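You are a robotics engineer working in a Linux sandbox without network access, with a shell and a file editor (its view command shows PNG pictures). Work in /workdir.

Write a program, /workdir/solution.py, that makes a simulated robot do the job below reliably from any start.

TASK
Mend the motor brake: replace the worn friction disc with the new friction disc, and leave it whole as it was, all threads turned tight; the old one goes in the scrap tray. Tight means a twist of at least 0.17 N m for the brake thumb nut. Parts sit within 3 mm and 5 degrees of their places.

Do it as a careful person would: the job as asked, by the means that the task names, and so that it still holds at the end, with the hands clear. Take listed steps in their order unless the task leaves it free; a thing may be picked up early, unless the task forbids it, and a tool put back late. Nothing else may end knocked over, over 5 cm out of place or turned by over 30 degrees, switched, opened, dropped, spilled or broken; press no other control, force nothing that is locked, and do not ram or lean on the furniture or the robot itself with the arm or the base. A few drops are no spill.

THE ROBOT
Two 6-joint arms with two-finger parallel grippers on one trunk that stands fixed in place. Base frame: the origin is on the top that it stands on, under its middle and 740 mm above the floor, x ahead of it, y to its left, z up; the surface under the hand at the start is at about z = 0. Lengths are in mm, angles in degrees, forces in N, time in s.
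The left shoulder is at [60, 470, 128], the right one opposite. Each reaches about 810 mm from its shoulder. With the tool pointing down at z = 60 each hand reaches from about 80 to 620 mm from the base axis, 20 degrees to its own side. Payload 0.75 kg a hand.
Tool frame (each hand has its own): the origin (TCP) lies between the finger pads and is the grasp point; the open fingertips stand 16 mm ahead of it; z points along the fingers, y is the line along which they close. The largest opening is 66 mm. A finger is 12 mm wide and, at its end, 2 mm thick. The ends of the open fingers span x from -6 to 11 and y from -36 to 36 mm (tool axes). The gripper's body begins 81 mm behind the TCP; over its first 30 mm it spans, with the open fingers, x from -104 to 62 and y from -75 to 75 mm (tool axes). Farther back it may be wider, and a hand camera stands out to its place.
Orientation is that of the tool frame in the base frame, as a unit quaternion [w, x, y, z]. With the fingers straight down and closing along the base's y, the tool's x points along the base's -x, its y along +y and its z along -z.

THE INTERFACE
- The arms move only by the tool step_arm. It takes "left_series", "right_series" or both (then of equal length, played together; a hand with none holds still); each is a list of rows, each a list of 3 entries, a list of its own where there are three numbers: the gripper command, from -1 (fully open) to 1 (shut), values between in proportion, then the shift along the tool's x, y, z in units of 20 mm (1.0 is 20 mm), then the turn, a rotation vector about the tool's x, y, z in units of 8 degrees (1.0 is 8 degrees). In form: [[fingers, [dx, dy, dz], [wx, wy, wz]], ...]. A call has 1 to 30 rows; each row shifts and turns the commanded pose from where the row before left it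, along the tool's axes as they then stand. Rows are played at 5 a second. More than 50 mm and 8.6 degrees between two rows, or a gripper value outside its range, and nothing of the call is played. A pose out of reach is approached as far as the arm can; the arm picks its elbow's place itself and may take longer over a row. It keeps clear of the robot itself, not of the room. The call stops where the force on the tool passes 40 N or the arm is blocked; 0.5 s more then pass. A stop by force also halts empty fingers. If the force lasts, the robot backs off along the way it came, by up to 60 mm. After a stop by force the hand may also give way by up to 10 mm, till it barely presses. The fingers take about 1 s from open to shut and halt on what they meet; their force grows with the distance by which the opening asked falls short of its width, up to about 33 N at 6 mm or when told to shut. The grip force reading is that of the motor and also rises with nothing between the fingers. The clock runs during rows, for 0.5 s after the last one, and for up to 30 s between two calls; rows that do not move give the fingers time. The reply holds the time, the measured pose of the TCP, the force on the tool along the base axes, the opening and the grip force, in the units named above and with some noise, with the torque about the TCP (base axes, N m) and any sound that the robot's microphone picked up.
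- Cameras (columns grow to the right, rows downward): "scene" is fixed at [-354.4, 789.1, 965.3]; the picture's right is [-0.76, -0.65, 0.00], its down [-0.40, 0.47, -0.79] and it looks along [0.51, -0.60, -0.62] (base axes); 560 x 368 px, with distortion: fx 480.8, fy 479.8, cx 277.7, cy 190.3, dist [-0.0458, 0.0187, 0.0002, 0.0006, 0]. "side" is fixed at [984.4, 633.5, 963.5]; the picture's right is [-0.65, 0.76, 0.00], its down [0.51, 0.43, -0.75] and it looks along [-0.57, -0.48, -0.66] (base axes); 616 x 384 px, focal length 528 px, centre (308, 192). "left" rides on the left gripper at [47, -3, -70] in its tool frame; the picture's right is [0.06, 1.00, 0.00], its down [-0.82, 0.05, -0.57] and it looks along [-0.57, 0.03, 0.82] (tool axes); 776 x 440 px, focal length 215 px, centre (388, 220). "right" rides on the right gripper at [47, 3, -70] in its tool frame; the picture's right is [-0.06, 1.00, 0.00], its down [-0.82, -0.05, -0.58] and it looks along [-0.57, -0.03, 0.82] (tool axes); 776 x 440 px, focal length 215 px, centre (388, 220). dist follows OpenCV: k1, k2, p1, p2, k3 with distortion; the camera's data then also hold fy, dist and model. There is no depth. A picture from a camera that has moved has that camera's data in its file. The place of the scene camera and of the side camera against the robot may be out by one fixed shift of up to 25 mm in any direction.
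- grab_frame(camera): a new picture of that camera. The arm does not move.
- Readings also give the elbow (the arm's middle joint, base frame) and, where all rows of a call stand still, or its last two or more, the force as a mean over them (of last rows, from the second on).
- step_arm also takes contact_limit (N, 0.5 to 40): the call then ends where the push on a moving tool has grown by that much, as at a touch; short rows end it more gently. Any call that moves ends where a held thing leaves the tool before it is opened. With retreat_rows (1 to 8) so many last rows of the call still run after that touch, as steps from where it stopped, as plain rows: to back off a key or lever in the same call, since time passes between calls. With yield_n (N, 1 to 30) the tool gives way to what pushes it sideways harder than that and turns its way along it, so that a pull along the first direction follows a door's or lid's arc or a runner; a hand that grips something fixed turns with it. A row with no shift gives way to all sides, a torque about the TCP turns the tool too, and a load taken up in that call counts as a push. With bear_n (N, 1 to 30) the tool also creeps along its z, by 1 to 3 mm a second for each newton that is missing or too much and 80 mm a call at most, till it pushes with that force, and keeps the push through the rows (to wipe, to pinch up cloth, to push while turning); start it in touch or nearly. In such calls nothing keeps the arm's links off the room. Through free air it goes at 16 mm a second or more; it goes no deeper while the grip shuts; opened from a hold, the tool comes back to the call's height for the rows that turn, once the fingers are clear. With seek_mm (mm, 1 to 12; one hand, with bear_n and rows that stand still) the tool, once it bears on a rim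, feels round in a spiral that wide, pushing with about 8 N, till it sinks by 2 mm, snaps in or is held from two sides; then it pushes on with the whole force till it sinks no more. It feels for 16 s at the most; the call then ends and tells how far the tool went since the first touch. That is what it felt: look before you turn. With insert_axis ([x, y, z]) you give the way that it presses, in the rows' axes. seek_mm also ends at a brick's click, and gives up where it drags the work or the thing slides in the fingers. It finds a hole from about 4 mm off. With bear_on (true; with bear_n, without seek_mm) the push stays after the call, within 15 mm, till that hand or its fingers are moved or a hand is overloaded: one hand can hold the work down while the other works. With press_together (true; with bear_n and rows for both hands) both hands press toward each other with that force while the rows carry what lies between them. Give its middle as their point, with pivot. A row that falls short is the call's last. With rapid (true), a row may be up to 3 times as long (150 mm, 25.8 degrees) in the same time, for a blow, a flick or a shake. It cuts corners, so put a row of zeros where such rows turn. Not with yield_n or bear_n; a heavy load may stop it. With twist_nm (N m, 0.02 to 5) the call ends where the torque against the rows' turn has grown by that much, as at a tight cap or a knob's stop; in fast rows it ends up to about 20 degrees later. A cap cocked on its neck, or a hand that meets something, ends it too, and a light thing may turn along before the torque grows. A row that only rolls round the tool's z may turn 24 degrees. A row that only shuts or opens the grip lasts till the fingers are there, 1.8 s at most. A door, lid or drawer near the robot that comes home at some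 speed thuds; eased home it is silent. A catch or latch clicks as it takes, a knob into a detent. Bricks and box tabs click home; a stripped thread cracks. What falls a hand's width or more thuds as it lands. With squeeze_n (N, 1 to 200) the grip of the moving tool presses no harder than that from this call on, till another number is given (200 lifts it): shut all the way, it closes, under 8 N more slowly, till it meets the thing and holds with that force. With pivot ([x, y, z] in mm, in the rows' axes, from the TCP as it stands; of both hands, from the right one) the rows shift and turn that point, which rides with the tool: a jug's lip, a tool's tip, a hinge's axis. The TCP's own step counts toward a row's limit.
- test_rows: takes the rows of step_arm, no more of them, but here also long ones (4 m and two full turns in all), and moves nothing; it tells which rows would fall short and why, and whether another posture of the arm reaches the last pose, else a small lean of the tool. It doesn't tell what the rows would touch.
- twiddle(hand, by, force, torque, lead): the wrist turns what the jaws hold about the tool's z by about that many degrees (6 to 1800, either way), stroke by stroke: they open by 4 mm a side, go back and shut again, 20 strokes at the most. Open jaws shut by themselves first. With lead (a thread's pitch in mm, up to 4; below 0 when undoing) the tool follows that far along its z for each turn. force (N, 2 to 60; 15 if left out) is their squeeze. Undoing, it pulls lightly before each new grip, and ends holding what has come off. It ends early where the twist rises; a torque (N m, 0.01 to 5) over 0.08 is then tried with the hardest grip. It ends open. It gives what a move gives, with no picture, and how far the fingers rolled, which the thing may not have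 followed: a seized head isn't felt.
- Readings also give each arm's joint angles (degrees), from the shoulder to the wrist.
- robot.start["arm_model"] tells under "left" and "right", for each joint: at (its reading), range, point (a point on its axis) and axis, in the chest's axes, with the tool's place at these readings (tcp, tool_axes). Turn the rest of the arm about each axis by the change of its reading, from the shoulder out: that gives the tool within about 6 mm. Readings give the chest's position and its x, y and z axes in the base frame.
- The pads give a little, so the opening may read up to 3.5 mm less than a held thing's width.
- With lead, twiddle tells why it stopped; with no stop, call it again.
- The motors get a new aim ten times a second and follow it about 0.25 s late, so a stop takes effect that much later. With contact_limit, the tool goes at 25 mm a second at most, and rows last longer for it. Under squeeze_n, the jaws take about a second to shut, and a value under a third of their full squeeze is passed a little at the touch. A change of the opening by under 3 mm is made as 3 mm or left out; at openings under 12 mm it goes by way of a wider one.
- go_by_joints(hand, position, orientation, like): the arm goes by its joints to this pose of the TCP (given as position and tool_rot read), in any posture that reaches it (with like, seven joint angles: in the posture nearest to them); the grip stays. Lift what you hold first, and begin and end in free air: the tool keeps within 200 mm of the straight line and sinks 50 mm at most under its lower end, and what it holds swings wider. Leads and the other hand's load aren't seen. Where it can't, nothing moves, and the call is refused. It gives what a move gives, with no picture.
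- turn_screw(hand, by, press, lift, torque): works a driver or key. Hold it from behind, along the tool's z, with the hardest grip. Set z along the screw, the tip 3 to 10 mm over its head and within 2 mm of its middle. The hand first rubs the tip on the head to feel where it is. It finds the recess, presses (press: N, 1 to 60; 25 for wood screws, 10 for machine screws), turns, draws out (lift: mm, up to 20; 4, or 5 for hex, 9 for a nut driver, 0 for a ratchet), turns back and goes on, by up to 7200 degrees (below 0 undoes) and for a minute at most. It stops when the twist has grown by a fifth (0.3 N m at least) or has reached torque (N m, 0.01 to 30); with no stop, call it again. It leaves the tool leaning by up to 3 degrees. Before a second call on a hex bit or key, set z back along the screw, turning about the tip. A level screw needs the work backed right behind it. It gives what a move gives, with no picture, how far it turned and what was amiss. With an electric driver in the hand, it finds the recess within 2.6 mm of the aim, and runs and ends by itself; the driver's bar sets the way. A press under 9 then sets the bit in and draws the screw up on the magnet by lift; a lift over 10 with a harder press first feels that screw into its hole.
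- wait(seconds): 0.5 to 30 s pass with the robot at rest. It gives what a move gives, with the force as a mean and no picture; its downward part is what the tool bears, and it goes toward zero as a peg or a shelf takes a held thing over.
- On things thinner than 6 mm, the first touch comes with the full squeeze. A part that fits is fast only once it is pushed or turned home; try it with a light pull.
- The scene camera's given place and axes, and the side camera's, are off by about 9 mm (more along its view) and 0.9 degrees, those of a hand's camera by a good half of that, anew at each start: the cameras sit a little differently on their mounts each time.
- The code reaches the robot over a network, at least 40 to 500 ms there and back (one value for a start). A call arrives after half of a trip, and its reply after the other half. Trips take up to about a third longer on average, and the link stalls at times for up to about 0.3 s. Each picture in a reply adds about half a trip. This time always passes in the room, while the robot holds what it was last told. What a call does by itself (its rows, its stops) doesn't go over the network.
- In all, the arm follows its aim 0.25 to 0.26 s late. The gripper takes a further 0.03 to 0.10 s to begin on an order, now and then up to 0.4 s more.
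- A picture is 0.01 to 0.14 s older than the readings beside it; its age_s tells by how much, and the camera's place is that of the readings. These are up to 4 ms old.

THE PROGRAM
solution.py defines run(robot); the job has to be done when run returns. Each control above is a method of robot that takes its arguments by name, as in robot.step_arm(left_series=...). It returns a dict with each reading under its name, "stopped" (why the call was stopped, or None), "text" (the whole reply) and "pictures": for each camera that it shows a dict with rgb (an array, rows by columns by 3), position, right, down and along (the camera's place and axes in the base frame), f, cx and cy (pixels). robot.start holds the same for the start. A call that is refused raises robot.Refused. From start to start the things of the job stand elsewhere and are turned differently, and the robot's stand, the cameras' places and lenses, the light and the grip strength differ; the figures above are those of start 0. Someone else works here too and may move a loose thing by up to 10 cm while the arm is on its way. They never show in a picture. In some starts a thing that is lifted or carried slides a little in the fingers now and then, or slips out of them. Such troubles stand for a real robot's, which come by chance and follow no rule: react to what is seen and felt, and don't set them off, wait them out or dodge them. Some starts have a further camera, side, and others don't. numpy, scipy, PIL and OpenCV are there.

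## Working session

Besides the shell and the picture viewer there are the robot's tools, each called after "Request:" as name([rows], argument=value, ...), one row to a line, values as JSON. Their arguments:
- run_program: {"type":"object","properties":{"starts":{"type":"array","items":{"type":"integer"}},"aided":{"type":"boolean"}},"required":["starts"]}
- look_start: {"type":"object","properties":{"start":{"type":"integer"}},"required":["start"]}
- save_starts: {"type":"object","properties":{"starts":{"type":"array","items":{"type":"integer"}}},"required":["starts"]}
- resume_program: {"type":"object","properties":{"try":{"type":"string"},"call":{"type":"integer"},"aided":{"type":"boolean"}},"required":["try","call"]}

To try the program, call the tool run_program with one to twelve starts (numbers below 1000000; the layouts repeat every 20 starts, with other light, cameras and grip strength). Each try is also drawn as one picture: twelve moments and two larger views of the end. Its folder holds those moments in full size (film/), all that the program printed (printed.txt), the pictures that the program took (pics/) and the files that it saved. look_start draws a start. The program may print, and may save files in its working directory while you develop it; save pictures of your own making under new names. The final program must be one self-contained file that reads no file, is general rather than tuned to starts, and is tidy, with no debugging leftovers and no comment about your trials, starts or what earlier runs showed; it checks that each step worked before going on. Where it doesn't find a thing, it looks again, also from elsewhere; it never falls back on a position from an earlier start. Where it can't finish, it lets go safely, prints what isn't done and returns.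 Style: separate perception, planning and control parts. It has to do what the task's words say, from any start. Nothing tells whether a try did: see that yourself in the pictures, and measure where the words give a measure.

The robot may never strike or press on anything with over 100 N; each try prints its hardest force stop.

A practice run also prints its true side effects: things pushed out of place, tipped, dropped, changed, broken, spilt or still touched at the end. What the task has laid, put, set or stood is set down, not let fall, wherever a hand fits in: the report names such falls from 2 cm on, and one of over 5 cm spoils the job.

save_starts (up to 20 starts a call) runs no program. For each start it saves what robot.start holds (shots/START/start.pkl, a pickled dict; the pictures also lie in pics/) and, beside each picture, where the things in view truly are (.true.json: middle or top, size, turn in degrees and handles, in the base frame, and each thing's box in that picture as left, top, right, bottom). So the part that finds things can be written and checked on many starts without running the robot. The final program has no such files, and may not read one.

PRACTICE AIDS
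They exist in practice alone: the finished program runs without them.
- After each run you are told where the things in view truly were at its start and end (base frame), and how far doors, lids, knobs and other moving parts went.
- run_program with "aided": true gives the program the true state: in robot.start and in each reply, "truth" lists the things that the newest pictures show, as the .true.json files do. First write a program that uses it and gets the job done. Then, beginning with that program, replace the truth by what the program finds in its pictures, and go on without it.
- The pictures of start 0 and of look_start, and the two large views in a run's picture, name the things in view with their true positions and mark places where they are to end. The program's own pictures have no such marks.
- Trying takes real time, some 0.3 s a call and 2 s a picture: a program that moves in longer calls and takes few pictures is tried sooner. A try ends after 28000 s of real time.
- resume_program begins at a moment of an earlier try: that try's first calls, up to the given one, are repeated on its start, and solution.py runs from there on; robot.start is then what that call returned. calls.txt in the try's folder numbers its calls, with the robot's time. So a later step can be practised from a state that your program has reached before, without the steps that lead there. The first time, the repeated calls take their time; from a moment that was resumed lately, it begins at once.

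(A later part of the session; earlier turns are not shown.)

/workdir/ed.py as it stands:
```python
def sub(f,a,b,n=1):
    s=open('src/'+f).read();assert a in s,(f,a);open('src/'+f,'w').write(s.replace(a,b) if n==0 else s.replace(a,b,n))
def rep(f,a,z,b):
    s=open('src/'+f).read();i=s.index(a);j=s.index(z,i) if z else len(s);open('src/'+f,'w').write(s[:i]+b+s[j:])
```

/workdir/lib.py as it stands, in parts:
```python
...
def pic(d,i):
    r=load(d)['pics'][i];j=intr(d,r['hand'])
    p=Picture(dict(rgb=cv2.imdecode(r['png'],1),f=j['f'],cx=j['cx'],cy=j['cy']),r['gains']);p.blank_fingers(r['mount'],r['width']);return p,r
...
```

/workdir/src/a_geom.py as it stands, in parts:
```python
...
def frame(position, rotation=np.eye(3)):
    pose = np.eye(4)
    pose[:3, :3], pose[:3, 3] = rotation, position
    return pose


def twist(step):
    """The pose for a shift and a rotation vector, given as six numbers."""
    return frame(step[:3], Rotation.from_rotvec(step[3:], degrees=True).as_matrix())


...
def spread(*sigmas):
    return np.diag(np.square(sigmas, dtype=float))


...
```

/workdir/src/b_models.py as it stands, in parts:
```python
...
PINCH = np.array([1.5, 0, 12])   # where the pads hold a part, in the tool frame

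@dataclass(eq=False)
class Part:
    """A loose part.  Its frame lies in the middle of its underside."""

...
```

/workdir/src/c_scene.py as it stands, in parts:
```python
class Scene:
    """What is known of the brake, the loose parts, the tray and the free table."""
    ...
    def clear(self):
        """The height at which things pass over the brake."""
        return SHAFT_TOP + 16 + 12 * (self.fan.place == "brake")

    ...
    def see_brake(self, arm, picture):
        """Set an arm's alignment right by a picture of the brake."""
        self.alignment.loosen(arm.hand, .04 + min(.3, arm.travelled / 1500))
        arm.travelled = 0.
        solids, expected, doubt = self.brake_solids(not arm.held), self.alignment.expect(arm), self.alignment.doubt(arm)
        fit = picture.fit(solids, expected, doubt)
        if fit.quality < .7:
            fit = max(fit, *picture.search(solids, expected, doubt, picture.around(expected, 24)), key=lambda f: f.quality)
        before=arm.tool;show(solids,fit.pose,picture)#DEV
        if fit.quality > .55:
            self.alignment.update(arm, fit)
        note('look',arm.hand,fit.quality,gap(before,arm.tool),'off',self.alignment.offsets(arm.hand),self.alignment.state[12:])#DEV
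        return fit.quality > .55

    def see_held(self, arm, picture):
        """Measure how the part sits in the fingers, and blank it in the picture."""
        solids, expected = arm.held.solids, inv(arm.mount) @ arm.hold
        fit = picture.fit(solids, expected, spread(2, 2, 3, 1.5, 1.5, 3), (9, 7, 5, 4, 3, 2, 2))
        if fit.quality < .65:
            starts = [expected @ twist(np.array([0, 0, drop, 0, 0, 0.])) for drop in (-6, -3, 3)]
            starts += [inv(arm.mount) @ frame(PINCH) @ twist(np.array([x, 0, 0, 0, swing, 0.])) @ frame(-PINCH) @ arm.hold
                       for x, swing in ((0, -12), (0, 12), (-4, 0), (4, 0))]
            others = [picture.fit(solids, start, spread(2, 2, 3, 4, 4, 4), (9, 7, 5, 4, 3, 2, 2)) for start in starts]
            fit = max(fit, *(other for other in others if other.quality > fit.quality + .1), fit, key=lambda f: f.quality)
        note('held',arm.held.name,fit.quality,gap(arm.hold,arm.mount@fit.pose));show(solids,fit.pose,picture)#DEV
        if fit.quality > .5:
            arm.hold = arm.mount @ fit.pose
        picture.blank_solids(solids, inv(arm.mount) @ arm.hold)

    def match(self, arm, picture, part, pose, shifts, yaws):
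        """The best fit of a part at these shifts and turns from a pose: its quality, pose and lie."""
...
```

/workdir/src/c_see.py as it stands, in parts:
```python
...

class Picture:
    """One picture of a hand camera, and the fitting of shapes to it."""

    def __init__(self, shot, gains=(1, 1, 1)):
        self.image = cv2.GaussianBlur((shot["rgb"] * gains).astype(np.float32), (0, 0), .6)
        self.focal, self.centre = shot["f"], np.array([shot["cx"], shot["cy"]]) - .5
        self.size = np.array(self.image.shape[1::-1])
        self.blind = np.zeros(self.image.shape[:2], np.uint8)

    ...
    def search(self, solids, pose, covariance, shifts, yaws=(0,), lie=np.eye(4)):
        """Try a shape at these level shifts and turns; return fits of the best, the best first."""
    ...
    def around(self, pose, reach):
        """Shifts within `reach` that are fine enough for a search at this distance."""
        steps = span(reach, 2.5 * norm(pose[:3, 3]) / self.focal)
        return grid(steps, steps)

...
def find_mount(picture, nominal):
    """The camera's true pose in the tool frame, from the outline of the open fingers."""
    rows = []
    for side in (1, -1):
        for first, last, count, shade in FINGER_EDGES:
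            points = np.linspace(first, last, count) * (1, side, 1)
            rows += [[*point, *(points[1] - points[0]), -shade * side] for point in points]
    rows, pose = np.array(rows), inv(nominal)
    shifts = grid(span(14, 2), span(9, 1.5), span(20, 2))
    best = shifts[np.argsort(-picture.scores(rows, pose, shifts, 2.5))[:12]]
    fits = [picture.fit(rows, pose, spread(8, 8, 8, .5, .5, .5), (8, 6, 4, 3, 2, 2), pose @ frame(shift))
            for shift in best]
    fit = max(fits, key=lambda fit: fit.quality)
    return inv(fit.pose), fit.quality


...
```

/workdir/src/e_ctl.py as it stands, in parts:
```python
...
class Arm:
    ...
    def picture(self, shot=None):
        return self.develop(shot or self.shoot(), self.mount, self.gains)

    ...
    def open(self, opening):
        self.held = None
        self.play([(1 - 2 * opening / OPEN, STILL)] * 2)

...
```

```bash
cd /workdir; cat mo.py; cat lib.py; awk -F'|' '$1>=381 && $1<=470' runs/022_start126/notes.txt | cut -c1-200 | grep -v settle | head -90
```

```text
import cv2,numpy as np,pickle,sys,glob
# usage: mo.py run[_start] idx,.. [k] [x,y,w,h flipped] [cols] [nofit]
a=sys.argv[1].split('_');d=sorted(glob.glob(f'runs/{int(a[0]):03d}_'+(f'start{a[1]}' if len(a)>1 else '*')))[0];L=pickle.load(open(d+'/dev.pkl','rb'))['pics']
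k=float(sys.argv[3]) if len(sys.argv)>3 else 1;x,y,w,h=eval(sys.argv[4]) if len(sys.argv)>4 else (0,0,776,440);cols=int(sys.argv[5]) if len(sys.argv)>5 else 2
o=[]
for i in eval('['+sys.argv[2]+']'):
    im=cv2.imdecode(L[i]['png'],1)[::-1,::-1,::-1][y:y+h,x:x+w];im=cv2.resize((255*(im/255.)**.8).astype(np.uint8),None,fx=k,fy=k,interpolation=cv2.INTER_CUBIC)
    for (u,_),c in zip(L[i]['fits'] if len(sys.argv)<7 else [],[(0,0,255),(255,0,255),(0,255,255),(255,255,0)]*9):
        for p in u:cv2.circle(im,tuple(np.round(((np.array([775-x,439-y])-p+.5)*k-.5)*16).astype(int)),14,c,-1,cv2.LINE_AA,4)
    cv2.putText(im,f'{i}',(4,16),0,.55,(0,255,255),1);o.append(im)
while len(o)%cols:o.append(o[0]*0)
cv2.imwrite('v/a.png',np.vstack([np.hstack(o[i:i+cols]) for i in range(0,len(o),cols)]))
import pickle,glob,numpy as np,cv2,re
src=''.join(open('src/'+f).read() for f in 'a_geom.py b_models.py c_see.py c_scene.py d_plan.py'.split())
def note(*a):pass
def show(*a):pass
exec(src)
np.set_printoptions(precision=2,suppress=True,linewidth=200)
_C={}
def load(d):
    if d not in _C:_C[d]=pickle.load(open(glob.glob('runs/'+d)[0]+'/dev.pkl','rb'))
    return _C[d]
_F={}
def intr(d,hand):
    import json
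    if (d,hand) not in _F:
        f=sorted(glob.glob('runs/'+d+f'/pics/*{hand}.json'))
        _F[d,hand]=json.load(open(f[0]))
    return _F[d,hand]
def pic(d,i):
    r=load(d)['pics'][i];j=intr(d,r['hand'])
    p=Picture(dict(rgb=cv2.imdecode(r['png'],1),f=j['f'],cx=j['cx'],cy=j['cy']),r['gains']);p.blank_fingers(r['mount'],r['width']);return p,r
def matches(d,name,kind='match'):
    "picture index and fit number of first fit of a part"
    out=[];idx=None;n=0
    for l in open('runs/'+d+'/notes.txt'):
        w=l.split()
        if len(w)>2 and w[1]=='pic':idx=int(w[2]);seen=False
        elif len(w)>2 and w[1]==kind and l.split(' ',2)[2].startswith(name) and not seen:out.append(idx);seen=True
    return out
def vis(p,sets,k=3,box=None):
    im=np.clip(255*(np.clip(p.image,0,255)/255)**.8,0,255).astype(np.uint8)[...,::-1]
    us=[p.trace(p.edges(s,pose),pose)[0] for s,pose in sets]
    c=us[0].mean(0).astype(int) if box is None else np.array(box[:2]);h=80 if box is None else box[2]
    im=cv2.copyMakeBorder(im,h,h,h,h,0)[c[1]:c[1]+2*h,c[0]:c[0]+2*h];im=cv2.resize(im,None,fx=k,fy=k,interpolation=cv2.INTER_CUBIC)
    for u,col in zip(us,[(0,0,255),(255,0,255),(0,255,255)]*5):
        for q in u:cv2.circle(im,tuple(np.round(((q-c+h+.5)*k-.5)*16).astype(int)),14,col,-1,cv2.LINE_AA,4)
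    return im[::-1,::-1]
def sheet(o,cols=3,f='v/a.png'):
    o=list(o)
    while len(o)%cols:o.append(o[0]*0)
    cv2.imwrite(f,np.vstack([np.hstack(o[i:i+cols]) for i in range(0,len(o),cols)]))
381|766 pic 50 right [296.04 -50.74 107.14]
381|766 look right 0.74 [ 0.16  0.05 -0.19  0.01  0.03 -0.01] off [-0.6  -0.57  0.59 -0.08  0.46 -3.41] [297.15 -54.29  -0.48]
381|766 on brake armature 0.00 0.58 0.92 [-0.19  0.17 -0.19 -0.13  0.03 -0.14]
381|766 on brake armature 4.00 0.56 0.96 [-0.35  0.23 -0.29 -0.17 -0.19  0.14]
381|766 on brake armature 8.00 0.56 0.92 [-0.11  0.19  0.17 -0.37  0.02 -0.32]
381|766 check armature -0.19
381|766 MARK refit armature cpu 15
384|774 pic 51 right [ 281.91 -480.6    99.46]
384|774   match magnet 0 0.88 0.88 [ 0.24  0.34 -1.03 -0.01 -0.05  0.05]
384|774   match magnet 0 0.61 0.61 [ 0.29  0.35 -1.13 -0.04  0.04 23.26]
384|774   match magnet 0 0.61 0.61 [  0.29   0.39  -1.13   0.04   0.03 -23.33]
384|774 match magnet 0.88 0 [ 280.12 -480.3    -3.21   -0.     -0.    -92.13]
386|776 pic 52 right [ 281.57 -481.05   51.69]
386|776   match magnet 0 0.84 0.84 [-0.57  0.1   0.98  0.1  -0.28 -0.07]
386|776 match magnet 0.84 0 [ 279.49 -480.23   -2.23   -0.     -0.    -92.2 ]
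391|784 grip magnet 57.80
395|796 pic 53 right [297.07 -52.99 185.16]
395|796 held magnet 0.60 [ 0.79  0.02  7.28 -0.69  0.57  0.74]
395|796 look right 0.89 [-0.14 -0.15  0.24 -0.02 -0.02 -0.03] off [-0.58 -0.61  0.61 -0.1   0.49 -3.36] [297.19 -54.27  -0.47]
397|798 pic 54 right [295.67 -52.16 180.53]
397|798 held magnet 0.60 [-0.31 -0.05  0.29  0.35 -0.31 -0.16]
397|798 look right 0.92 [ 0.01 -0.03 -0.07 -0.01 -0.02 -0.01] off [-0.58 -0.61  0.63 -0.12  0.48 -3.35] [297.2  -54.27  -0.47]
398|800 align 64.00 [ 1.38 -0.64  0.74 -0.4  -0.12 -0.07] [-0.9 -1.5 -7.7]
399|802 align 64.00 [-0.5  -0.   -0.47 -0.23  0.37 -0.03] [ 3.2  6.5 -2.5]
400|804 press 0.00 61.00 [ 1.01 -0.07 63.02 -0.26 -0.08  0.01] [-2.6 -3.7 -2.3]
401|806 press 0.00 61.00 [ 1.23  0.23 58.79 -0.72  0.08  0.03] [-2.3 -4.9 -4.1]
403|807 pic 55 right [296.15 -52.75 155.51]
403|807 held magnet 0.52 [-0.33 -0.05  0.23  0.18 -0.41 -0.11]
403|807 look right 0.90 [-0.18  0.02 -0.06 -0.    0.01  0.01] off [-0.56 -0.62  0.65 -0.11  0.47 -3.34] [297.19 -54.28  -0.47]
404|810 align 38.00 [-0.28  0.87 -4.71 -0.38  0.39  0.14] [ 0.7  3.5 -2.8]
405|812 align 38.00 [ 0.62 -0.26 -1.45 -0.05 -0.15 -0.05] [ 1.4  2.6 -3.3]
406|813 align 38.00 [-0.58  0.26  0.84  0.04  0.15 -0.09] [-5.3 -8.4 -9.8]
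407|814 align 38.00 [-0.31 -0.08 -1.84 -0.04  0.08 -0.09] [ 3.3  6.2 -1.7]
408|817 press 0.00 35.00 [ 0.12  0.67 36.58 -0.35  0.26  0.05] [ -6.1 -11.7  -4.3]
409|818 press 0.00 35.00 [ 0.14  0.66 36.58 -0.38  0.2   0.07] [ 2.1  2.4 13.8]
410|823 press 1.20 35.00 [ 0.93  1.68 36.31 -0.31  0.02 -0.87] [-1.7 -3.6  5.9]
411|828 press 2.40 35.00 [ 0.84  1.88 35.99 -0.21 -0.06 -1.66] [-3.8 -7.3  5.9]
414|830 pic 56 right [295.96 -52.79 151.41]
414|830 held magnet 0.60 [ 0.34  0.04 -0.71 -0.18 -0.04 -0.33]
414|830 look right 0.91 [ 0.19 -0.06 -0.02 -0.   -0.05  0.01] off [-0.56 -0.63  0.67 -0.16  0.44 -3.35] [297.17 -54.28  -0.48]
415|832 align 38.00 [-0.55 -0.14 -0.99  0.42 -0.08  0.16] [ 0.8  1.4 -5.5]
416|834 align 38.00 [ 1.14  0.25  0.31  0.5  -0.49 -0.31] [ -3.5  -5.6 -10.1]
417|835 align 38.00 [-0.86 -0.93 -2.28  0.21  0.03  0.04] [-2.5 -2.3 -7.4]
418|837 align 38.00 [-0.56 -1.05 -2.38  0.16 -0.05  0.04] [-0.8  0.1 -6.6]
419|838 align 38.00 [-0.06  0.17  1.22  0.41 -0.21  0.06] [ 1.8  3.5 -5.2]
420|840 press 0.00 35.00 [ 0.25 -0.4  36.82 -0.77  0.44 -0.06] [ -6.  -10.2  -3.9]
421|842 press 0.00 35.00 [ 0.27 -0.34 36.62 -0.82  0.45 -0.01] [ -7.1 -12.2  -2. ]
422|847 press 1.20 35.00 [ 0.65 -0.27 36.62 -0.78  0.42 -0.58] [2.1 5.6 9.7]
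423|852 press 2.40 35.00 [ 0.77 -0.95 36.53 -0.91  0.47 -0.92] [-3.1 -7.4  0.3]
426|854 pic 57 right [295.17 -52.5  154.79]
426|854 held magnet 0.60 [-0.29  0.   -0.1   0.06 -0.76 -0.39]
426|854 look right 0.85 [-0.1   0.11 -0.    0.02  0.01  0.01] off [-0.55 -0.63  0.67 -0.14  0.42 -3.35] [297.17 -54.28  -0.48]
427|856 align 38.00 [-0.05 -0.24 -6.06 -0.59  0.3  -0.05] [-1.9 -2.8 -6.6]
428|858 align 38.00 [-0.13 -0.22 -4.29 -0.36  0.18 -0.04] [-1.  -3.6 -5.5]
429|860 align 38.00 [-0.13  0.01 -0.09 -0.32  0.27 -0.08] [ 1.9  2.9 -3.4]
430|862 press 0.00 35.00 [ 0.24 -0.07 36.52 -0.12 -0.02  0.09] [0.  1.2 9.2]
431|864 press 0.00 35.00 [ 0.24 -0.07 36.52 -0.12 -0.02  0.09] [-4.8 -9.4  5.2]
432|868 press 1.20 35.00 [ 0.55  0.44 36.44 -0.19 -0.01 -0.81] [-1.  -1.2  7.6]
433|873 press 2.40 35.00 [ 0.95  1.42 36.23 -0.04 -0.33 -1.6 ] [0.7 0.3 8.2]
436|876 pic 58 right [296.82 -50.71 152.96]
436|876 held magnet 0.59 [ 0.01  0.05 -0.45 -0.16 -0.19 -0.15]
436|876 look right 0.92 [-0.   -0.09 -0.07 -0.02 -0.    0.01] off [-0.55 -0.64  0.69 -0.16  0.42 -3.35] [297.19 -54.27  -0.48]
437|878 align 38.00 [-0.77 -0.12 -1.25  0.24  0.06  0.07] [ 1.8  4.7 -4.8]
438|879 align 38.00 [-0.01 -0.32 -0.03  0.21  0.05 -0.01] [ 0.6  0.7 -5.9]
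439|881 press 0.00 35.00 [-0.68  0.56 37.05 -0.68  0.44 -0.  ] [ -7.4 -13.5  -7. ]
440|883 press 0.00 35.00 [-0.68  0.66 36.97 -0.63  0.49 -0.04] [-4.3 -9.7 -2.2]
441|888 press 1.20 35.00 [-0.43  1.72 36.48 -0.6   0.79 -0.45] [ 0.2 -1.3  2.4]
442|893 press 2.40 35.00 [ 0.89  1.58 36.29 -0.5   0.87 -0.95] [-1.6 -6.8  0.7]
442|893 TROUBLE the magnet does not go on
442|893 MARK trouble cpu 18
450|902 pic 59 right [297.39 -51.09 188.75]
450|902 held magnet 0.61 [ 0.22  0.03 -0.38 -0.37 -0.21  0.46]
450|902 look right 0.89 [-0.01 -0.03 -0.09 -0.02  0.01 -0.01] off [-0.56 -0.63  0.7  -0.15  0.43 -3.35] [297.24 -54.25  -0.47]
452|904 pic 60 right [297.15 -51.29 181.14]
452|904 held magnet 0.59 [-0.12  0.01  0.09  0.15 -0.08 -0.07]
452|904 look right 0.87 [-0.16 -0.03 -0.05 -0.01  0.03  0.  ] off [-0.55 -0.63  0.71 -0.13  0.44 -3.34] [297.26 -54.24  -0.47]
453|906 align 64.00 [ 0.04 -0.29 -1.2  -0.07  0.17 -0.04] [-3.7 -5.7 -9.4]
454|908 press 0.00 61.00 [-1.25 -0.01 66.1  -0.1   0.24  0.04] [1.3 1.1 0.6]
455|910 press 0.00 61.00 [-1.65  0.22 60.94 -0.52  0.69  0.02] [-3.1 -6.6 -5. ]
457|911 pic 61 right [296.24 -51.46 157.06]
457|911 held magnet 0.58 [-0.2  -0.02  0.17  0.11 -0.08 -0.51]
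457|911 look right 0.90 [ 0.13  0.09  0.11  0.03 -0.03 -0.  ] off [-0.55 -0.63  0.69 -0.14  0.43 -3.34] [297.3  -54.22  -0.46]
458|914 align 38.00 [-0.46 -0.08 -1.24  0.18 -0.11 -0.18] [-3.9 -3.9 -9.2]
459|916 press 0.00 35.00 [ 0.49  0.47 38.48 -0.46  0.29  0.12] [-3.2 -5.5 -3.1]
460|918 press 0.00 35.00 [ 0.18  0.29 36.8  -0.56  0.33  0.14] [0.6 1.1 2.9]
461|919 press 0.00 35.00 [ 0.3   0.37 36.6  -0.49  0.32  0.2 ] [-2.4 -5.3  3. ]
462|924 press 1.20 35.00 [ 0.61  0.72 36.59 -0.52  0.39 -0.52] [-2.7 -5.8  1.6]
463|928 press 2.40 35.00 [ 1.09  1.51 36.5  -0.38  0.42 -1.39] [-3.7 -6.1  1.8]
466|931 pic 62 right [297.22 -51.82 156.88]
466|931 held magnet 0.58 [-0.13 -0.07 -0.09  0.22 -0.46  0.34]
```

```bash
cd /workdir; python3 mo.py 22_126 53,55,56,65 2 200,150,400,290 2
```

```text
(no output)
```

View /workdir/v/a.png

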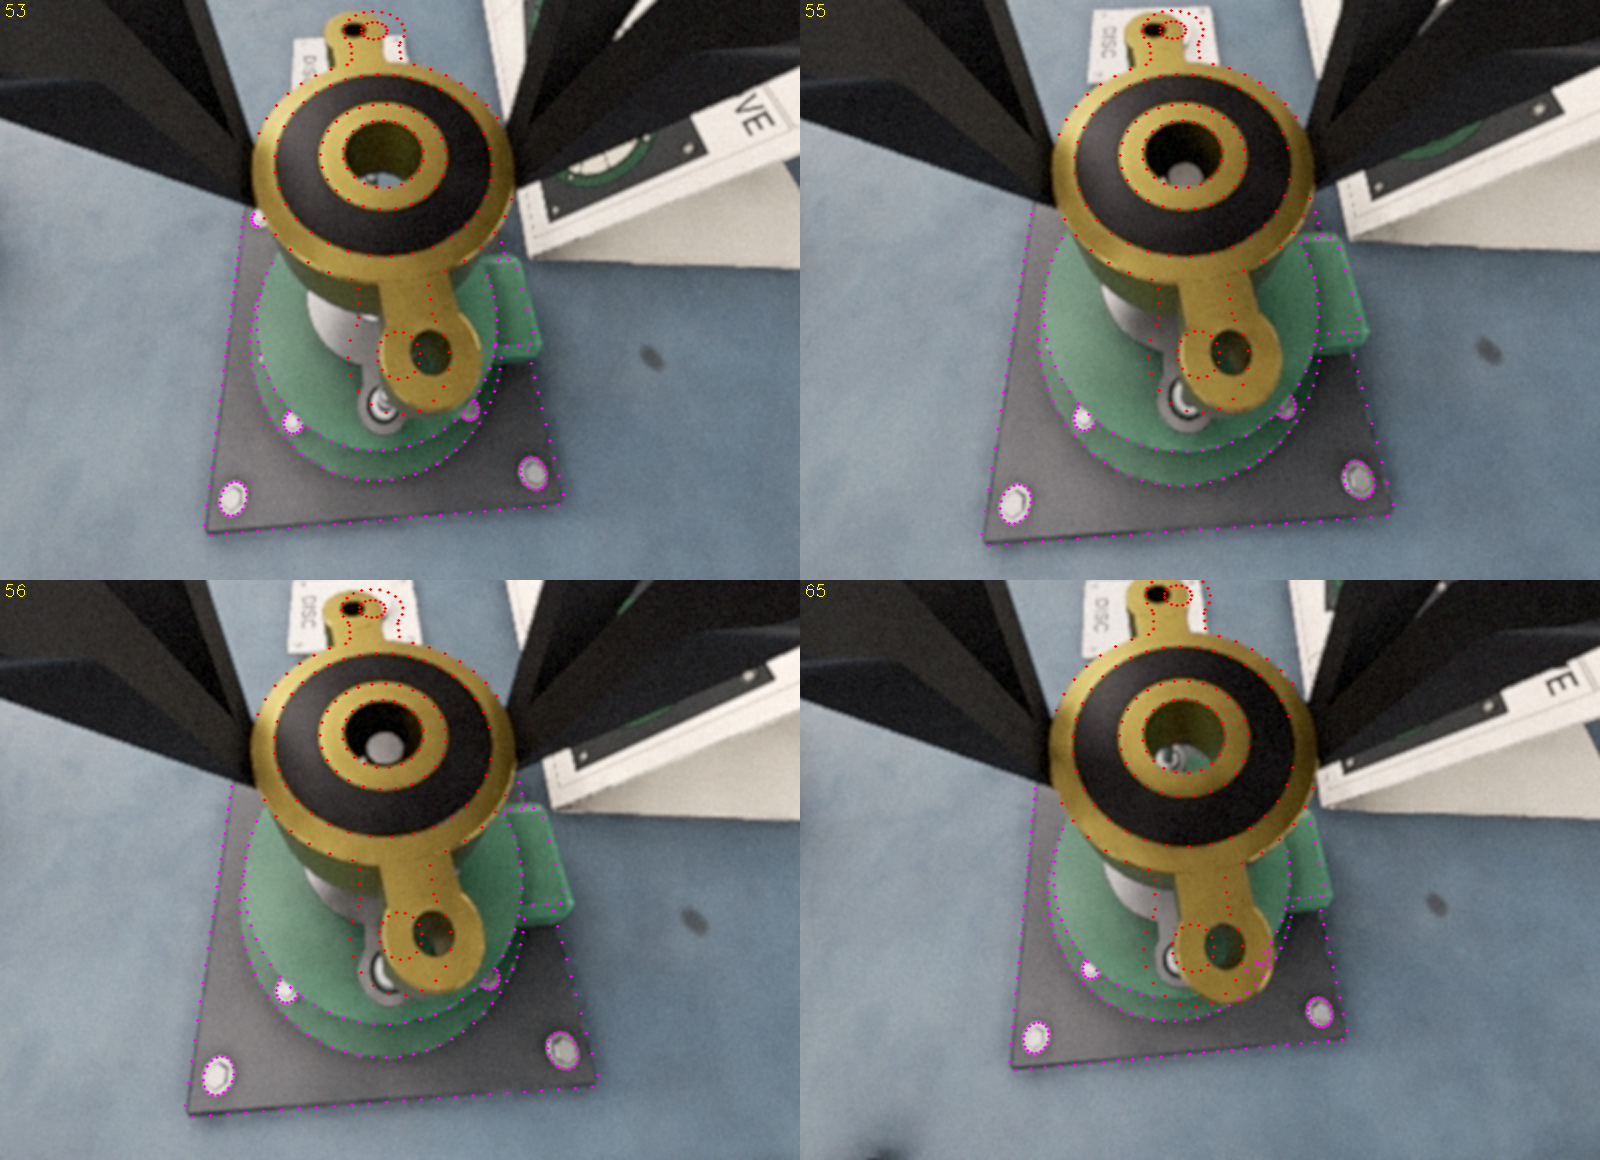

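```bash
cd /workdir; cat > t_held.py <<'E'
import glob,re,numpy as np,collections
Q=collections.defaultdict(list)
for f in sorted(glob.glob('runs/02[0-2]_*/notes.txt')+glob.glob('runs/01[6-9]_*/notes.txt')):
    idx=None
    for l in open(f):
        w=l.split()
        if len(w)>2 and w[1]=='pic':idx=int(w[2])
        m=re.match(r'\d+\|\d+ held (\D+) ([\d.]+) \[(.*)\]',l)
        if m:Q[m[1].replace('left ','').replace('right ','')].append((float(m[2]),f.split('/')[1],idx,np.array(m[3].split(),float)))
for k,v in Q.items():
    q=np.array([a[0] for a in v]);print(k,len(q),np.percentile(q,[0,2,10,25,50,90]).round(2))
    for a in v:
        if a[0]<.66 and a[1][:3]>='020' or np.linalg.norm(a[3][:3])>4 or np.linalg.norm(a[3][3:])>4:print('   ',*a)
E
python3 t_held.py
```

```text
thumb nut 212 [0.67 0.74 0.83 0.9  0.97 1.  ]
    0.68 018_start112 64 [-0.57 -0.01  4.26  0.17  0.61 -0.  ]
    0.93 018_start119 67 [ 2.22 -0.    0.99  0.45 16.58 -0.14]
    0.86 019_start108 67 [ 1.16  0.06  0.08 -0.6  14.26  0.08]
    0.81 019_start114 18 [-0.32 -0.18  4.23 -0.5   0.98  0.  ]
    0.8 022_start139 18 [ 0.92 -0.42  8.28  1.18  0.01 -0.01]
fan 140 [0.58 0.67 0.71 0.76 0.81 0.91]
    0.68 019_start114 78 [-1.200e-01 -4.100e-01  1.211e+01 -2.140e+00  2.000e-01  1.000e-02]
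magnet 157 [0.52 0.58 0.6  0.79 0.94 0.98]
    0.74 017_start40 44 [-1.79  0.    1.06 -0.21 -4.87  0.19]
    0.88 018_start119 49 [ 0.74 -0.22  4.19  0.18 -0.1  -1.67]
    0.86 019_start109 49 [ 0.83  0.02  4.57  0.06 -0.15  3.41]
    0.6 022_start126 53 [ 0.79  0.02  7.28 -0.69  0.57  0.74]
    0.6 022_start126 54 [-0.31 -0.05  0.29  0.35 -0.31 -0.16]
    0.52 022_start126 55 [-0.33 -0.05  0.23  0.18 -0.41 -0.11]
    0.6 022_start126 56 [ 0.34  0.04 -0.71 -0.18 -0.04 -0.33]
    0.6 022_start126 57 [-0.29  0.   -0.1   0.06 -0.76 -0.39]
    0.59 022_start126 58 [ 0.01  0.05 -0.45 -0.16 -0.19 -0.15]
    0.61 022_start126 59 [ 0.22  0.03 -0.38 -0.37 -0.21  0.46]
    0.59 022_start126 60 [-0.12  0.01  0.09  0.15 -0.08 -0.07]
    0.58 022_start126 61 [-0.2  -0.02  0.17  0.11 -0.08 -0.51]
    0.58 022_start126 62 [-0.13 -0.07 -0.09  0.22 -0.46  0.34]
    0.6 022_start126 63 [ 0.19  0.02 -0.26 -0.18  0.32 -0.34]
    0.58 022_start126 64 [-0.44  0.05 -0.92 -0.13 -4.18  0.25]
    0.58 022_start126 66 [-0.37  0.01  0.25  0.05 -0.58  0.06]
    0.58 022_start126 67 [ 0.02 -0.06 -0.15  0.26  0.09 -0.95]
    0.6 022_start126 68 [-0.05 -0.02 -0.11  0.01 -0.3   0.73]
    0.63 022_start126 69 [-0.3   0.04 -0.05 -0.18 -0.52 -0.01]
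    0.64 022_start126 70 [-0.05  0.03 -0.06 -0.18 -0.28 -0.15]
    0.6 022_start126 71 [ 0.18  0.   -0.1   0.41  0.27 -1.44]
    0.58 022_start126 72 [-0.02  0.02 -0.03 -0.24 -0.05  0.77]
    0.6 022_start126 73 [ 0.33 -0.07 -0.48  0.14  0.21 -0.27]
    0.6 022_start126 74 [-0.11  0.04 -0.14 -0.14 -0.38 -0.11]
    0.6 022_start126 75 [ 0.21 -0.05 -0.2   0.3   0.31 -0.38]
    0.62 022_start126 76 [ 0.01 -0.11  0.14  0.35  0.54 -0.17]
    0.57 022_start126 77 [-0.22  0.06  0.01 -0.16 -0.5  -0.06]
    0.54 022_start126 78 [-0.04  0.    0.05 -0.19 -0.04  0.48]
    0.6 022_start126 79 [-0.02  0.01 -0.29  0.1  -0.42 -0.28]
    0.65 022_start126 80 [ 0.5   0.05 -0.28 -0.29  1.96  0.23]
    0.64 022_start126 81 [ 0.61  0.04 -0.31  0.04  0.93 -0.1 ]
    0.59 022_start126 82 [ 0.03  0.03 -0.05 -0.05 -0.    0.06]
    0.58 022_start126 83 [-0.16 -0.05 -0.11  0.22 -0.52 -0.29]
armature 129 [0.47 0.51 0.55 0.65 0.74 0.88]
    0.62 022_start111 45 [-0.08  0.03 -0.08  0.2  -0.62 -0.04]
    0.52 022_start117 50 [-0.42 -0.    0.51 -0.1  -0.96 -0.26]
    0.58 022_start120 45 [-0.52  0.02  0.81 -0.17 -1.83 -0.12]
    0.65 022_start121 49 [-0.36  0.09 -1.1   0.5  -0.99 -0.63]
    0.52 022_start121 51 [-0.05 -0.06 -0.34 -0.   -0.44  0.07]
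    0.47 022_start122 46 [-0.27  0.27 -0.18 -0.   -0.5  -0.81]
    0.64 022_start125 45 [ 0.06  0.1  -0.04  0.15 -0.57 -0.02]
    0.48 022_start126 49 [-0.   -0.13 -0.43  0.26 -0.35  0.17]
    0.6 022_start130 45 [ 0.5  -0.04 -1.38 -0.27  0.94 -0.06]
    0.58 022_start132 54 [ 0.04 -0.16 -0.5   0.31 -0.34  0.04]
    0.62 022_start137 33 [ 0.59  0.    0.6  -0.25 -0.39 -0.26]
    0.64 022_start137 48 [ 0.34  0.07  0.33 -0.57 -0.65 -0.14]
    0.59 022_start137 49 [-0.04 -0.05  0.31  0.25  0.03 -0.02]
    0.57 022_start137 50 [ 0.42  0.08 -1.16 -0.12  1.01 -0.03]
    0.55 022_start139 45 [ 0.14  0.25 -0.77  0.98  0.16 -0.7 ]
    0.55 022_start147 55 [-0.25  0.29  0.13  0.29 -0.44 -0.83]
worn disc 71 [0.67 0.73 0.78 0.84 0.87 0.92]
    0.92 019_start111 32 [ 0.14 -0.15 -0.03 -0.35  0.95 -5.03]
    0.91 022_start120 33 [ 0.21 -0.07  0.76 -0.11  0.42 -4.1 ]
new disc 105 [0.55 0.65 0.72 0.78 0.88 0.95]
```

```bash
cd /workdir; mkdir -p old/c6; cp src/*.py old/c6/; python3 - <<'E'
from ed import *
rep('c_scene.py','''        solids, expected = arm.held.solids, inv(arm.mount) @ arm.hold
''','''        note('held',arm.held.name''','''        solids, pinch, reaches = arm.held.solids, inv(arm.mount) @ frame(PINCH), (9, 7, 5, 4, 3, 2, 2)
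        fit = picture.fit(solids, inv(arm.mount) @ arm.hold, spread(2, 2, 3, 1.5, 1.5, 3), reaches)
        for axis, slides in SLIDES:
            if fit.quality < .75:
                starts = [pinch @ twist(slide * np.eye(6)[axis]) @ inv(pinch) @ fit.pose for slide in slides]
                other = best_of(picture.fit(solids, start, spread(2, 2, 3, 4, 4, 4), reaches) for start in starts)
                fit = other if other.quality > fit.quality + .1 else fit
''')
sub('c_scene.py','''            fit = max(fit, *picture.search(solids, expected, doubt, picture.around(expected, 24)), key=lambda f: f.quality)''','''            fit = best_of([fit, *picture.search(solids, expected, doubt, picture.around(expected, 24))])''')
sub('c_see.py','''class Picture:''','''def best_of(fits):
    return max(fits, key=lambda fit: fit.quality)


class Picture:''')
sub('c_see.py','''    fits = [picture.fit(rows, pose, spread(8, 8, 8, .5, .5, .5), (8, 6, 4, 3, 2, 2), pose @ frame(shift))
            for shift in best]
    fit = max(fits, key=lambda fit: fit.quality)
''','''    fit = best_of(picture.fit(rows, pose, spread(8, 8, 8, .5, .5, .5), (8, 6, 4, 3, 2, 2), pose @ frame(shift))
                  for shift in best)
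''')
sub('b_models.py','''

@dataclass(eq=False)''','''# How a part may have slid between the pads: the axis of a twist about that point, and some amounts.
SLIDES = ((2, (-3, 3, 6, 10)), (4, (-12, 12)), (0, (-4, 4)), (5, (-16, -8, 8, 16)))


@dataclass(eq=False)''')
E
cat ed.py; grep -n -A16 'def see_held' src/c_scene.py; grep -n -B3 -A4 SLIDES src/b_models.py
cat > t_held2.py <<'E'
from lib import *
import sys,time,types,os
def note(*a):LAST[:]=a
import lib;lib.note=note
LAST=[]
for d in sorted(x.split('/')[1] for p in sys.argv[1:] for x in glob.glob('runs/'+p)):
    if not os.path.exists('runs/'+d+'/dev.pkl'):continue
    old={}
    for l in open('runs/'+d+'/notes.txt'):
        w=l.split()
        if len(w)>2 and w[1]=='pic':idx=int(w[2])
        m=re.match(r'\d+\|\d+ held (\D+) ([\d.]+) \[(.*)\]',l)
        if m:old[idx]=(m[1],float(m[2]),np.array(m[3].split(),float))
    s=Scene()
    for i,(name,q,g) in old.items():
        p,r=pic(d,i);arm=types.SimpleNamespace(held=next(x for x in s.parts if x.name==name),mount=r['mount'],hold=r['hold'])
        t=time.time();s.see_held(arm,p)
        if abs(LAST[3]-g).max()>.8 or abs(LAST[2]-q)>.05:print(d,i,name,q,g,'->','%.2f'%LAST[2],LAST[3],'%.1fs'%(time.time()-t),flush=True)
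    _C=lib._C;_C.clear()
E
python3 t_held2.py '022_*' '018_start119' '019_start108' '019_start109' '019_start114' '018_start112' '017_start40'
```

```text
def sub(f,a,b,n=1):
    s=open('src/'+f).read();assert a in s,(f,a);open('src/'+f,'w').write(s.replace(a,b) if n==0 else s.replace(a,b,n))
def rep(f,a,z,b):
    s=open('src/'+f).read();i=s.index(a);j=s.index(z,i) if z else len(s);open('src/'+f,'w').write(s[:i]+b+s[j:])
103:    def see_held(self, arm, picture):
104-        """Measure how the part sits in the fingers, and blank it in the picture."""
105-        solids, pinch, reaches = arm.held.solids, inv(arm.mount) @ frame(PINCH), (9, 7, 5, 4, 3, 2, 2)
106-        fit = picture.fit(solids, inv(arm.mount) @ arm.hold, spread(2, 2, 3, 1.5, 1.5, 3), reaches)
107-        for axis, slides in SLIDES:
108-            if fit.quality < .75:
109-                starts = [pinch @ twist(slide * np.eye(6)[axis]) @ inv(pinch) @ fit.pose for slide in slides]
110-                other = best_of(picture.fit(solids, start, spread(2, 2, 3, 4, 4, 4), reaches) for start in starts)
111-                fit = other if other.quality > fit.quality + .1 else fit
112-        note('held',arm.held.name,fit.quality,gap(arm.hold,arm.mount@fit.pose));show(solids,fit.pose,picture)#DEV
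113-        if fit.quality > .5:
114-            arm.hold = arm.mount @ fit.pose
115-        picture.blank_solids(solids, inv(arm.mount) @ arm.hold)
116-
117-    def match(self, arm, picture, part, pose, shifts, yaws):
118-        """The best fit of a part at these shifts and turns from a pose: its quality, pose and lie."""
119-        best = 0., None, 0
125-OPEN = 66.
126-PINCH = np.array([1.5, 0, 12])   # where the pads hold a part, in the tool frame
127-# How a part may have slid between the pads: the axis of a twist about that point, and some amounts.
128:SLIDES = ((2, (-3, 3, 6, 10)), (4, (-12, 12)), (0, (-4, 4)), (5, (-16, -8, 8, 16)))
129-
130-
131-@dataclass(eq=False)
132-class Part:
017_start40 8 fan 0.58 [-0.59 -0.17 -0.14 -0.59 -1.52  0.09] -> 0.69 [-0.67 -0.12 -0.64 -0.08 -1.48  0.09] 0.2s
017_start40 17 left thumb nut 0.84 [-0.93  0.25  0.81 -0.    0.59  0.  ] -> 0.90 [-1.33  0.26  1.55  0.01  0.71  0.  ] 0.0s
017_start40 30 right thumb nut 0.87 [-0.83 -0.1  -0.78  0.09  0.18 -0.  ] -> 0.90 [-1.46 -0.06  0.25  0.04  0.38 -0.  ] 0.0s
018_start112 14 left thumb nut 0.87 [-0.41  0.14  0.47 -0.14  0.28  0.  ] -> 0.93 [-0.75  0.09  1.2  -0.16  0.42  0.  ] 0.0s
018_start112 19 right thumb nut 0.93 [ 0.9   0.03 -1.93  0.06 -0.21 -0.  ] -> 1.00 [ 0.52  0.03 -1.28  0.08 -0.04 -0.  ] 0.0s
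018_start112 64 right thumb nut 0.68 [-0.57 -0.01  4.26  0.17  0.61 -0.  ] -> 0.97 [-0.89 -0.07  5.16  0.25  0.94  0.  ] 0.0s
018_start112 65 right thumb nut 0.77 [-0.17 -0.03  0.68  0.08  0.53  0.  ] -> 1.00 [-0.52 -0.03  1.45  0.08  0.65  0.  ] 0.0s
018_start112 72 left thumb nut 0.83 [ 0.31 -0.05  0.24  0.15 -0.1   0.  ] -> 0.97 [-0.16 -0.    1.46 -0.01  0.45 -0.  ] 0.0s
018_start112 74 left thumb nut 0.77 [-1.83  0.1   2.19 -0.15  1.12  0.  ] -> 0.77 [-2.26  0.07  3.07 -0.13  1.35  0.  ] 0.0s
018_start119 18 right thumb nut 0.93 [ 0.38 -0.11 -1.15 -0.07 -0.01  0.  ] -> 0.86 [-0.27 -0.24 -0.06 -0.03  0.08  0.  ] 0.0s
018_start119 55 right thumb nut 0.93 [ 0.2  -0.04  0.72 -0.11  0.32  0.  ] -> 0.93 [-0.26 -0.1   1.55 -0.25  0.39 -0.  ] 0.0s
018_start119 56 right thumb nut 0.9 [ 0.25  0.11 -0.41 -0.25 -0.05  0.  ] -> 0.93 [-0.21  0.02  0.46 -0.26  0.    0.  ] 0.0s
018_start119 63 left thumb nut 0.83 [ 0.26  0.1   3.01 -0.47  0.61 -0.  ] -> 0.94 [-0.57  0.37  4.92 -1.52  1.47 -0.02] 0.0s
018_start119 64 left thumb nut 0.9 [-0.3  -0.01  0.78 -0.14  0.41 -0.  ] -> 0.97 [-0.76  0.01  1.7  -0.17  0.63 -0.  ] 0.0s
018_start119 65 left thumb nut 0.97 [ 0.18  0.04 -0.19 -0.16 -0.1   0.  ] -> 0.97 [-0.23  0.06  0.65 -0.17  0.07  0.  ] 0.0s
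018_start119 66 left thumb nut 0.9 [ 0.37  0.05 -0.05 -0.25  0.01  0.  ] -> 0.93 [-0.11  0.1   0.89 -0.27  0.19  0.  ] 0.0s
018_start119 67 left thumb nut 0.93 [ 2.22 -0.    0.99  0.45 16.58 -0.14] -> 0.82 [-4.35  0.01  8.47  0.64  5.83 -0.12] 0.0s
018_start119 74 fan 0.85 [ 0.33 -0.06 -0.03 -0.2  -0.64 -0.  ] -> 0.79 [ 0.28 -0.07 -0.17 -0.21 -0.38  0.18] 0.0s
019_start108 67 left thumb nut 0.86 [ 1.16  0.06  0.08 -0.6  14.26  0.08] -> 0.84 [-4.17 -0.23  5.72 -0.04  7.72  0.01] 0.0s
019_start109 8 fan 0.71 [ 0.04  0.05  0.1   0.32 -0.11 -0.03] -> 0.87 [-0.01  0.03 -0.01  0.29  0.11 -0.01] 0.0s
019_start109 71 fan 0.76 [-0.03  0.19 -0.42  0.11 -1.05 -0.02] -> 0.86 [-0.11  0.16 -0.77  0.31 -0.55  2.96] 0.0s
019_start109 72 fan 0.75 [-0.   -0.09 -0.06 -0.35  0.06  0.04] -> 0.88 [-0.08 -0.03 -0.39  0.14  0.43  3.  ] 0.0s
019_start114 8 fan 0.81 [-0.39 -0.13 -0.14 -0.16 -0.45 -0.  ] -> 0.87 [-0.42 -0.03 -0.12  0.13 -0.29 -0.2 ] 0.0s
019_start114 78 fan 0.68 [-0.12 -0.41 12.11 -2.14  0.2   0.01] -> 0.78 [ 0.03  0.01 12.69 -0.18 -0.48 -0.36] 0.1s
022_start121 69 left thumb nut 0.73 [-0.62  0.04 -0.34 -0.25  0.43  0.  ] -> 0.90 [-1.15  0.16  0.95  0.2   4.62  0.02] 0.0s
022_start126 53 magnet 0.6 [ 0.79  0.02  7.28 -0.69  0.57  0.74] -> 0.83 [ 0.98  0.04  7.05 -0.56  0.5  -6.95] 0.2s
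022_start126 54 magnet 0.6 [-0.31 -0.05  0.29  0.35 -0.31 -0.16] -> 0.83 [ 0.1  -0.04 -0.15  0.3  -0.26 -7.76] 0.2s
022_start126 55 magnet 0.52 [-0.33 -0.05  0.23  0.18 -0.41 -0.11] -> 0.82 [ 0.51  0.01 -0.51 -0.07  0.22 -7.56] 0.2s
022_start126 56 magnet 0.6 [ 0.34  0.04 -0.71 -0.18 -0.04 -0.33] -> 0.81 [ 0.88  0.07 -1.21 -0.23  0.25 -8.02] 0.2s
022_start126 57 magnet 0.6 [-0.29  0.   -0.1   0.06 -0.76 -0.39] -> 0.85 [ 0.28  0.04 -0.62  0.03 -0.41 -7.83] 0.2s
022_start126 58 magnet 0.59 [ 0.01  0.05 -0.45 -0.16 -0.19 -0.15] -> 0.85 [ 0.73  0.03 -1.06  0.07  0.46 -7.54] 0.2s
022_start126 59 magnet 0.61 [ 0.22  0.03 -0.38 -0.37 -0.21  0.46] -> 0.89 [ 0.56  0.05 -0.71  0.   -0.06 -7.36] 0.2s
022_start126 60 magnet 0.59 [-0.12  0.01  0.09  0.15 -0.08 -0.07] -> 0.88 [ 0.3   0.06 -0.28  0.39  0.16 -7.88] 0.2s
022_start126 61 magnet 0.58 [-0.2  -0.02  0.17  0.11 -0.08 -0.51] -> 0.84 [ 0.41 -0.   -0.36  0.4   0.3  -7.78] 0.2s
022_start126 62 magnet 0.58 [-0.13 -0.07 -0.09  0.22 -0.46  0.34] -> 0.86 [ 0.69 -0.01 -0.74  0.39  0.31 -7.29] 0.2s
022_start126 63 magnet 0.6 [ 0.19  0.02 -0.26 -0.18  0.32 -0.34] -> 0.85 [ 0.72  0.01 -0.73  0.25  0.65 -7.73] 0.2s
022_start126 64 magnet 0.58 [-0.44  0.05 -0.92 -0.13 -4.18  0.25] -> 0.88 [-0.6   0.23 -1.04 -0.2  -4.86 -5.01] 0.1s
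022_start126 65 magnet 0.66 [-0.39  0.03  0.15 -0.34 -0.58  2.26] -> 0.86 [-0.32  0.09 -0.    0.33 -0.83 -5.39] 0.2s
022_start126 66 magnet 0.58 [-0.37  0.01  0.25  0.05 -0.58  0.06] -> 0.85 [ 0.09  0.11 -0.14  0.6  -0.27 -7.54] 0.2s
022_start126 67 magnet 0.58 [ 0.02 -0.06 -0.15  0.26  0.09 -0.95] -> 0.86 [ 0.63  0.05 -0.59  0.84  0.65 -8.54] 0.2s
022_start126 68 magnet 0.6 [-0.05 -0.02 -0.11  0.01 -0.3   0.73] -> 0.87 [ 0.44  0.13 -0.55  0.56  0.01 -7.95] 0.2s
022_start126 69 magnet 0.63 [-0.3   0.04 -0.05 -0.18 -0.52 -0.01] -> 0.90 [ 0.53  0.12 -0.65  0.68  0.34 -8.84] 0.2s
022_start126 70 magnet 0.64 [-0.05  0.03 -0.06 -0.18 -0.28 -0.15] -> 0.87 [ 0.83  0.05 -0.71  1.05  0.65 -9.07] 0.2s
022_start126 71 magnet 0.6 [ 0.18  0.   -0.1   0.41  0.27 -1.44] -> 0.88 [ 0.87  0.   -0.67  1.36  0.87 -8.92] 0.2s
022_start126 72 magnet 0.58 [-0.02  0.02 -0.03 -0.24 -0.05  0.77] -> 0.87 [ 0.75  0.14 -0.61  0.54  0.72 -7.44] 0.2s
022_start126 73 magnet 0.6 [ 0.33 -0.07 -0.48  0.14  0.21 -0.27] -> 0.89 [ 0.59  0.08 -0.79  0.96  0.19 -8.42] 0.2s
022_start126 74 magnet 0.6 [-0.11  0.04 -0.14 -0.14 -0.38 -0.11] -> 0.90 [ 0.24  0.07 -0.47  1.05 -0.14 -8.25] 0.2s
022_start126 75 magnet 0.6 [ 0.21 -0.05 -0.2   0.3   0.31 -0.38] -> 0.90 [ 0.5  -0.03 -0.46  1.32  0.46 -8.13] 0.2s
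022_start126 76 magnet 0.62 [ 0.01 -0.11  0.14  0.35  0.54 -0.17] -> 0.88 [ 0.67  0.06 -0.42  0.93  1.12 -7.85] 0.2s
022_start126 77 magnet 0.57 [-0.22  0.06  0.01 -0.16 -0.5  -0.06] -> 0.88 [ 0.62  0.18 -0.55  0.49  0.47 -7.73] 0.2s
022_start126 78 magnet 0.54 [-0.04  0.    0.05 -0.19 -0.04  0.48] -> 0.87 [ 0.78  0.11 -0.51  0.67  0.87 -7.6 ] 0.2s
022_start126 79 magnet 0.6 [-0.02  0.01 -0.29  0.1  -0.42 -0.28] -> 0.90 [ 0.54  0.13 -0.71  0.96  0.15 -8.15] 0.2s
022_start126 80 magnet 0.65 [ 0.5   0.05 -0.28 -0.29  1.96  0.23] -> 0.86 [ 1.89  0.07 -1.2   0.58  3.71 -7.28] 0.2s
022_start126 81 magnet 0.64 [ 0.61  0.04 -0.31  0.04  0.93 -0.1 ] -> 0.88 [ 1.41  0.1  -0.94  0.55  1.72 -7.55] 0.2s
022_start126 82 magnet 0.59 [ 0.03  0.03 -0.05 -0.05 -0.    0.06] -> 0.89 [ 0.79  0.12 -0.66  0.28  0.68 -7.46] 0.2s
022_start126 83 magnet 0.58 [-0.16 -0.05 -0.11  0.22 -0.52 -0.29] -> 0.90 [ 0.53 -0.02 -0.72  0.74  0.03 -7.74] 0.2s
022_start126 95 left thumb nut 0.74 [-0.38 -0.    0.68  0.09  0.14 -0.  ] -> 0.90 [ 1.34  0.29 -0.28 -1.52  6.88  0.16] 0.0s
022_start139 18 right thumb nut 0.8 [ 0.92 -0.42  8.28  1.18  0.01 -0.01] -> 0.87 [-0.02 -0.54  9.49  1.02 -0.81 -0.02] 0.0s
```

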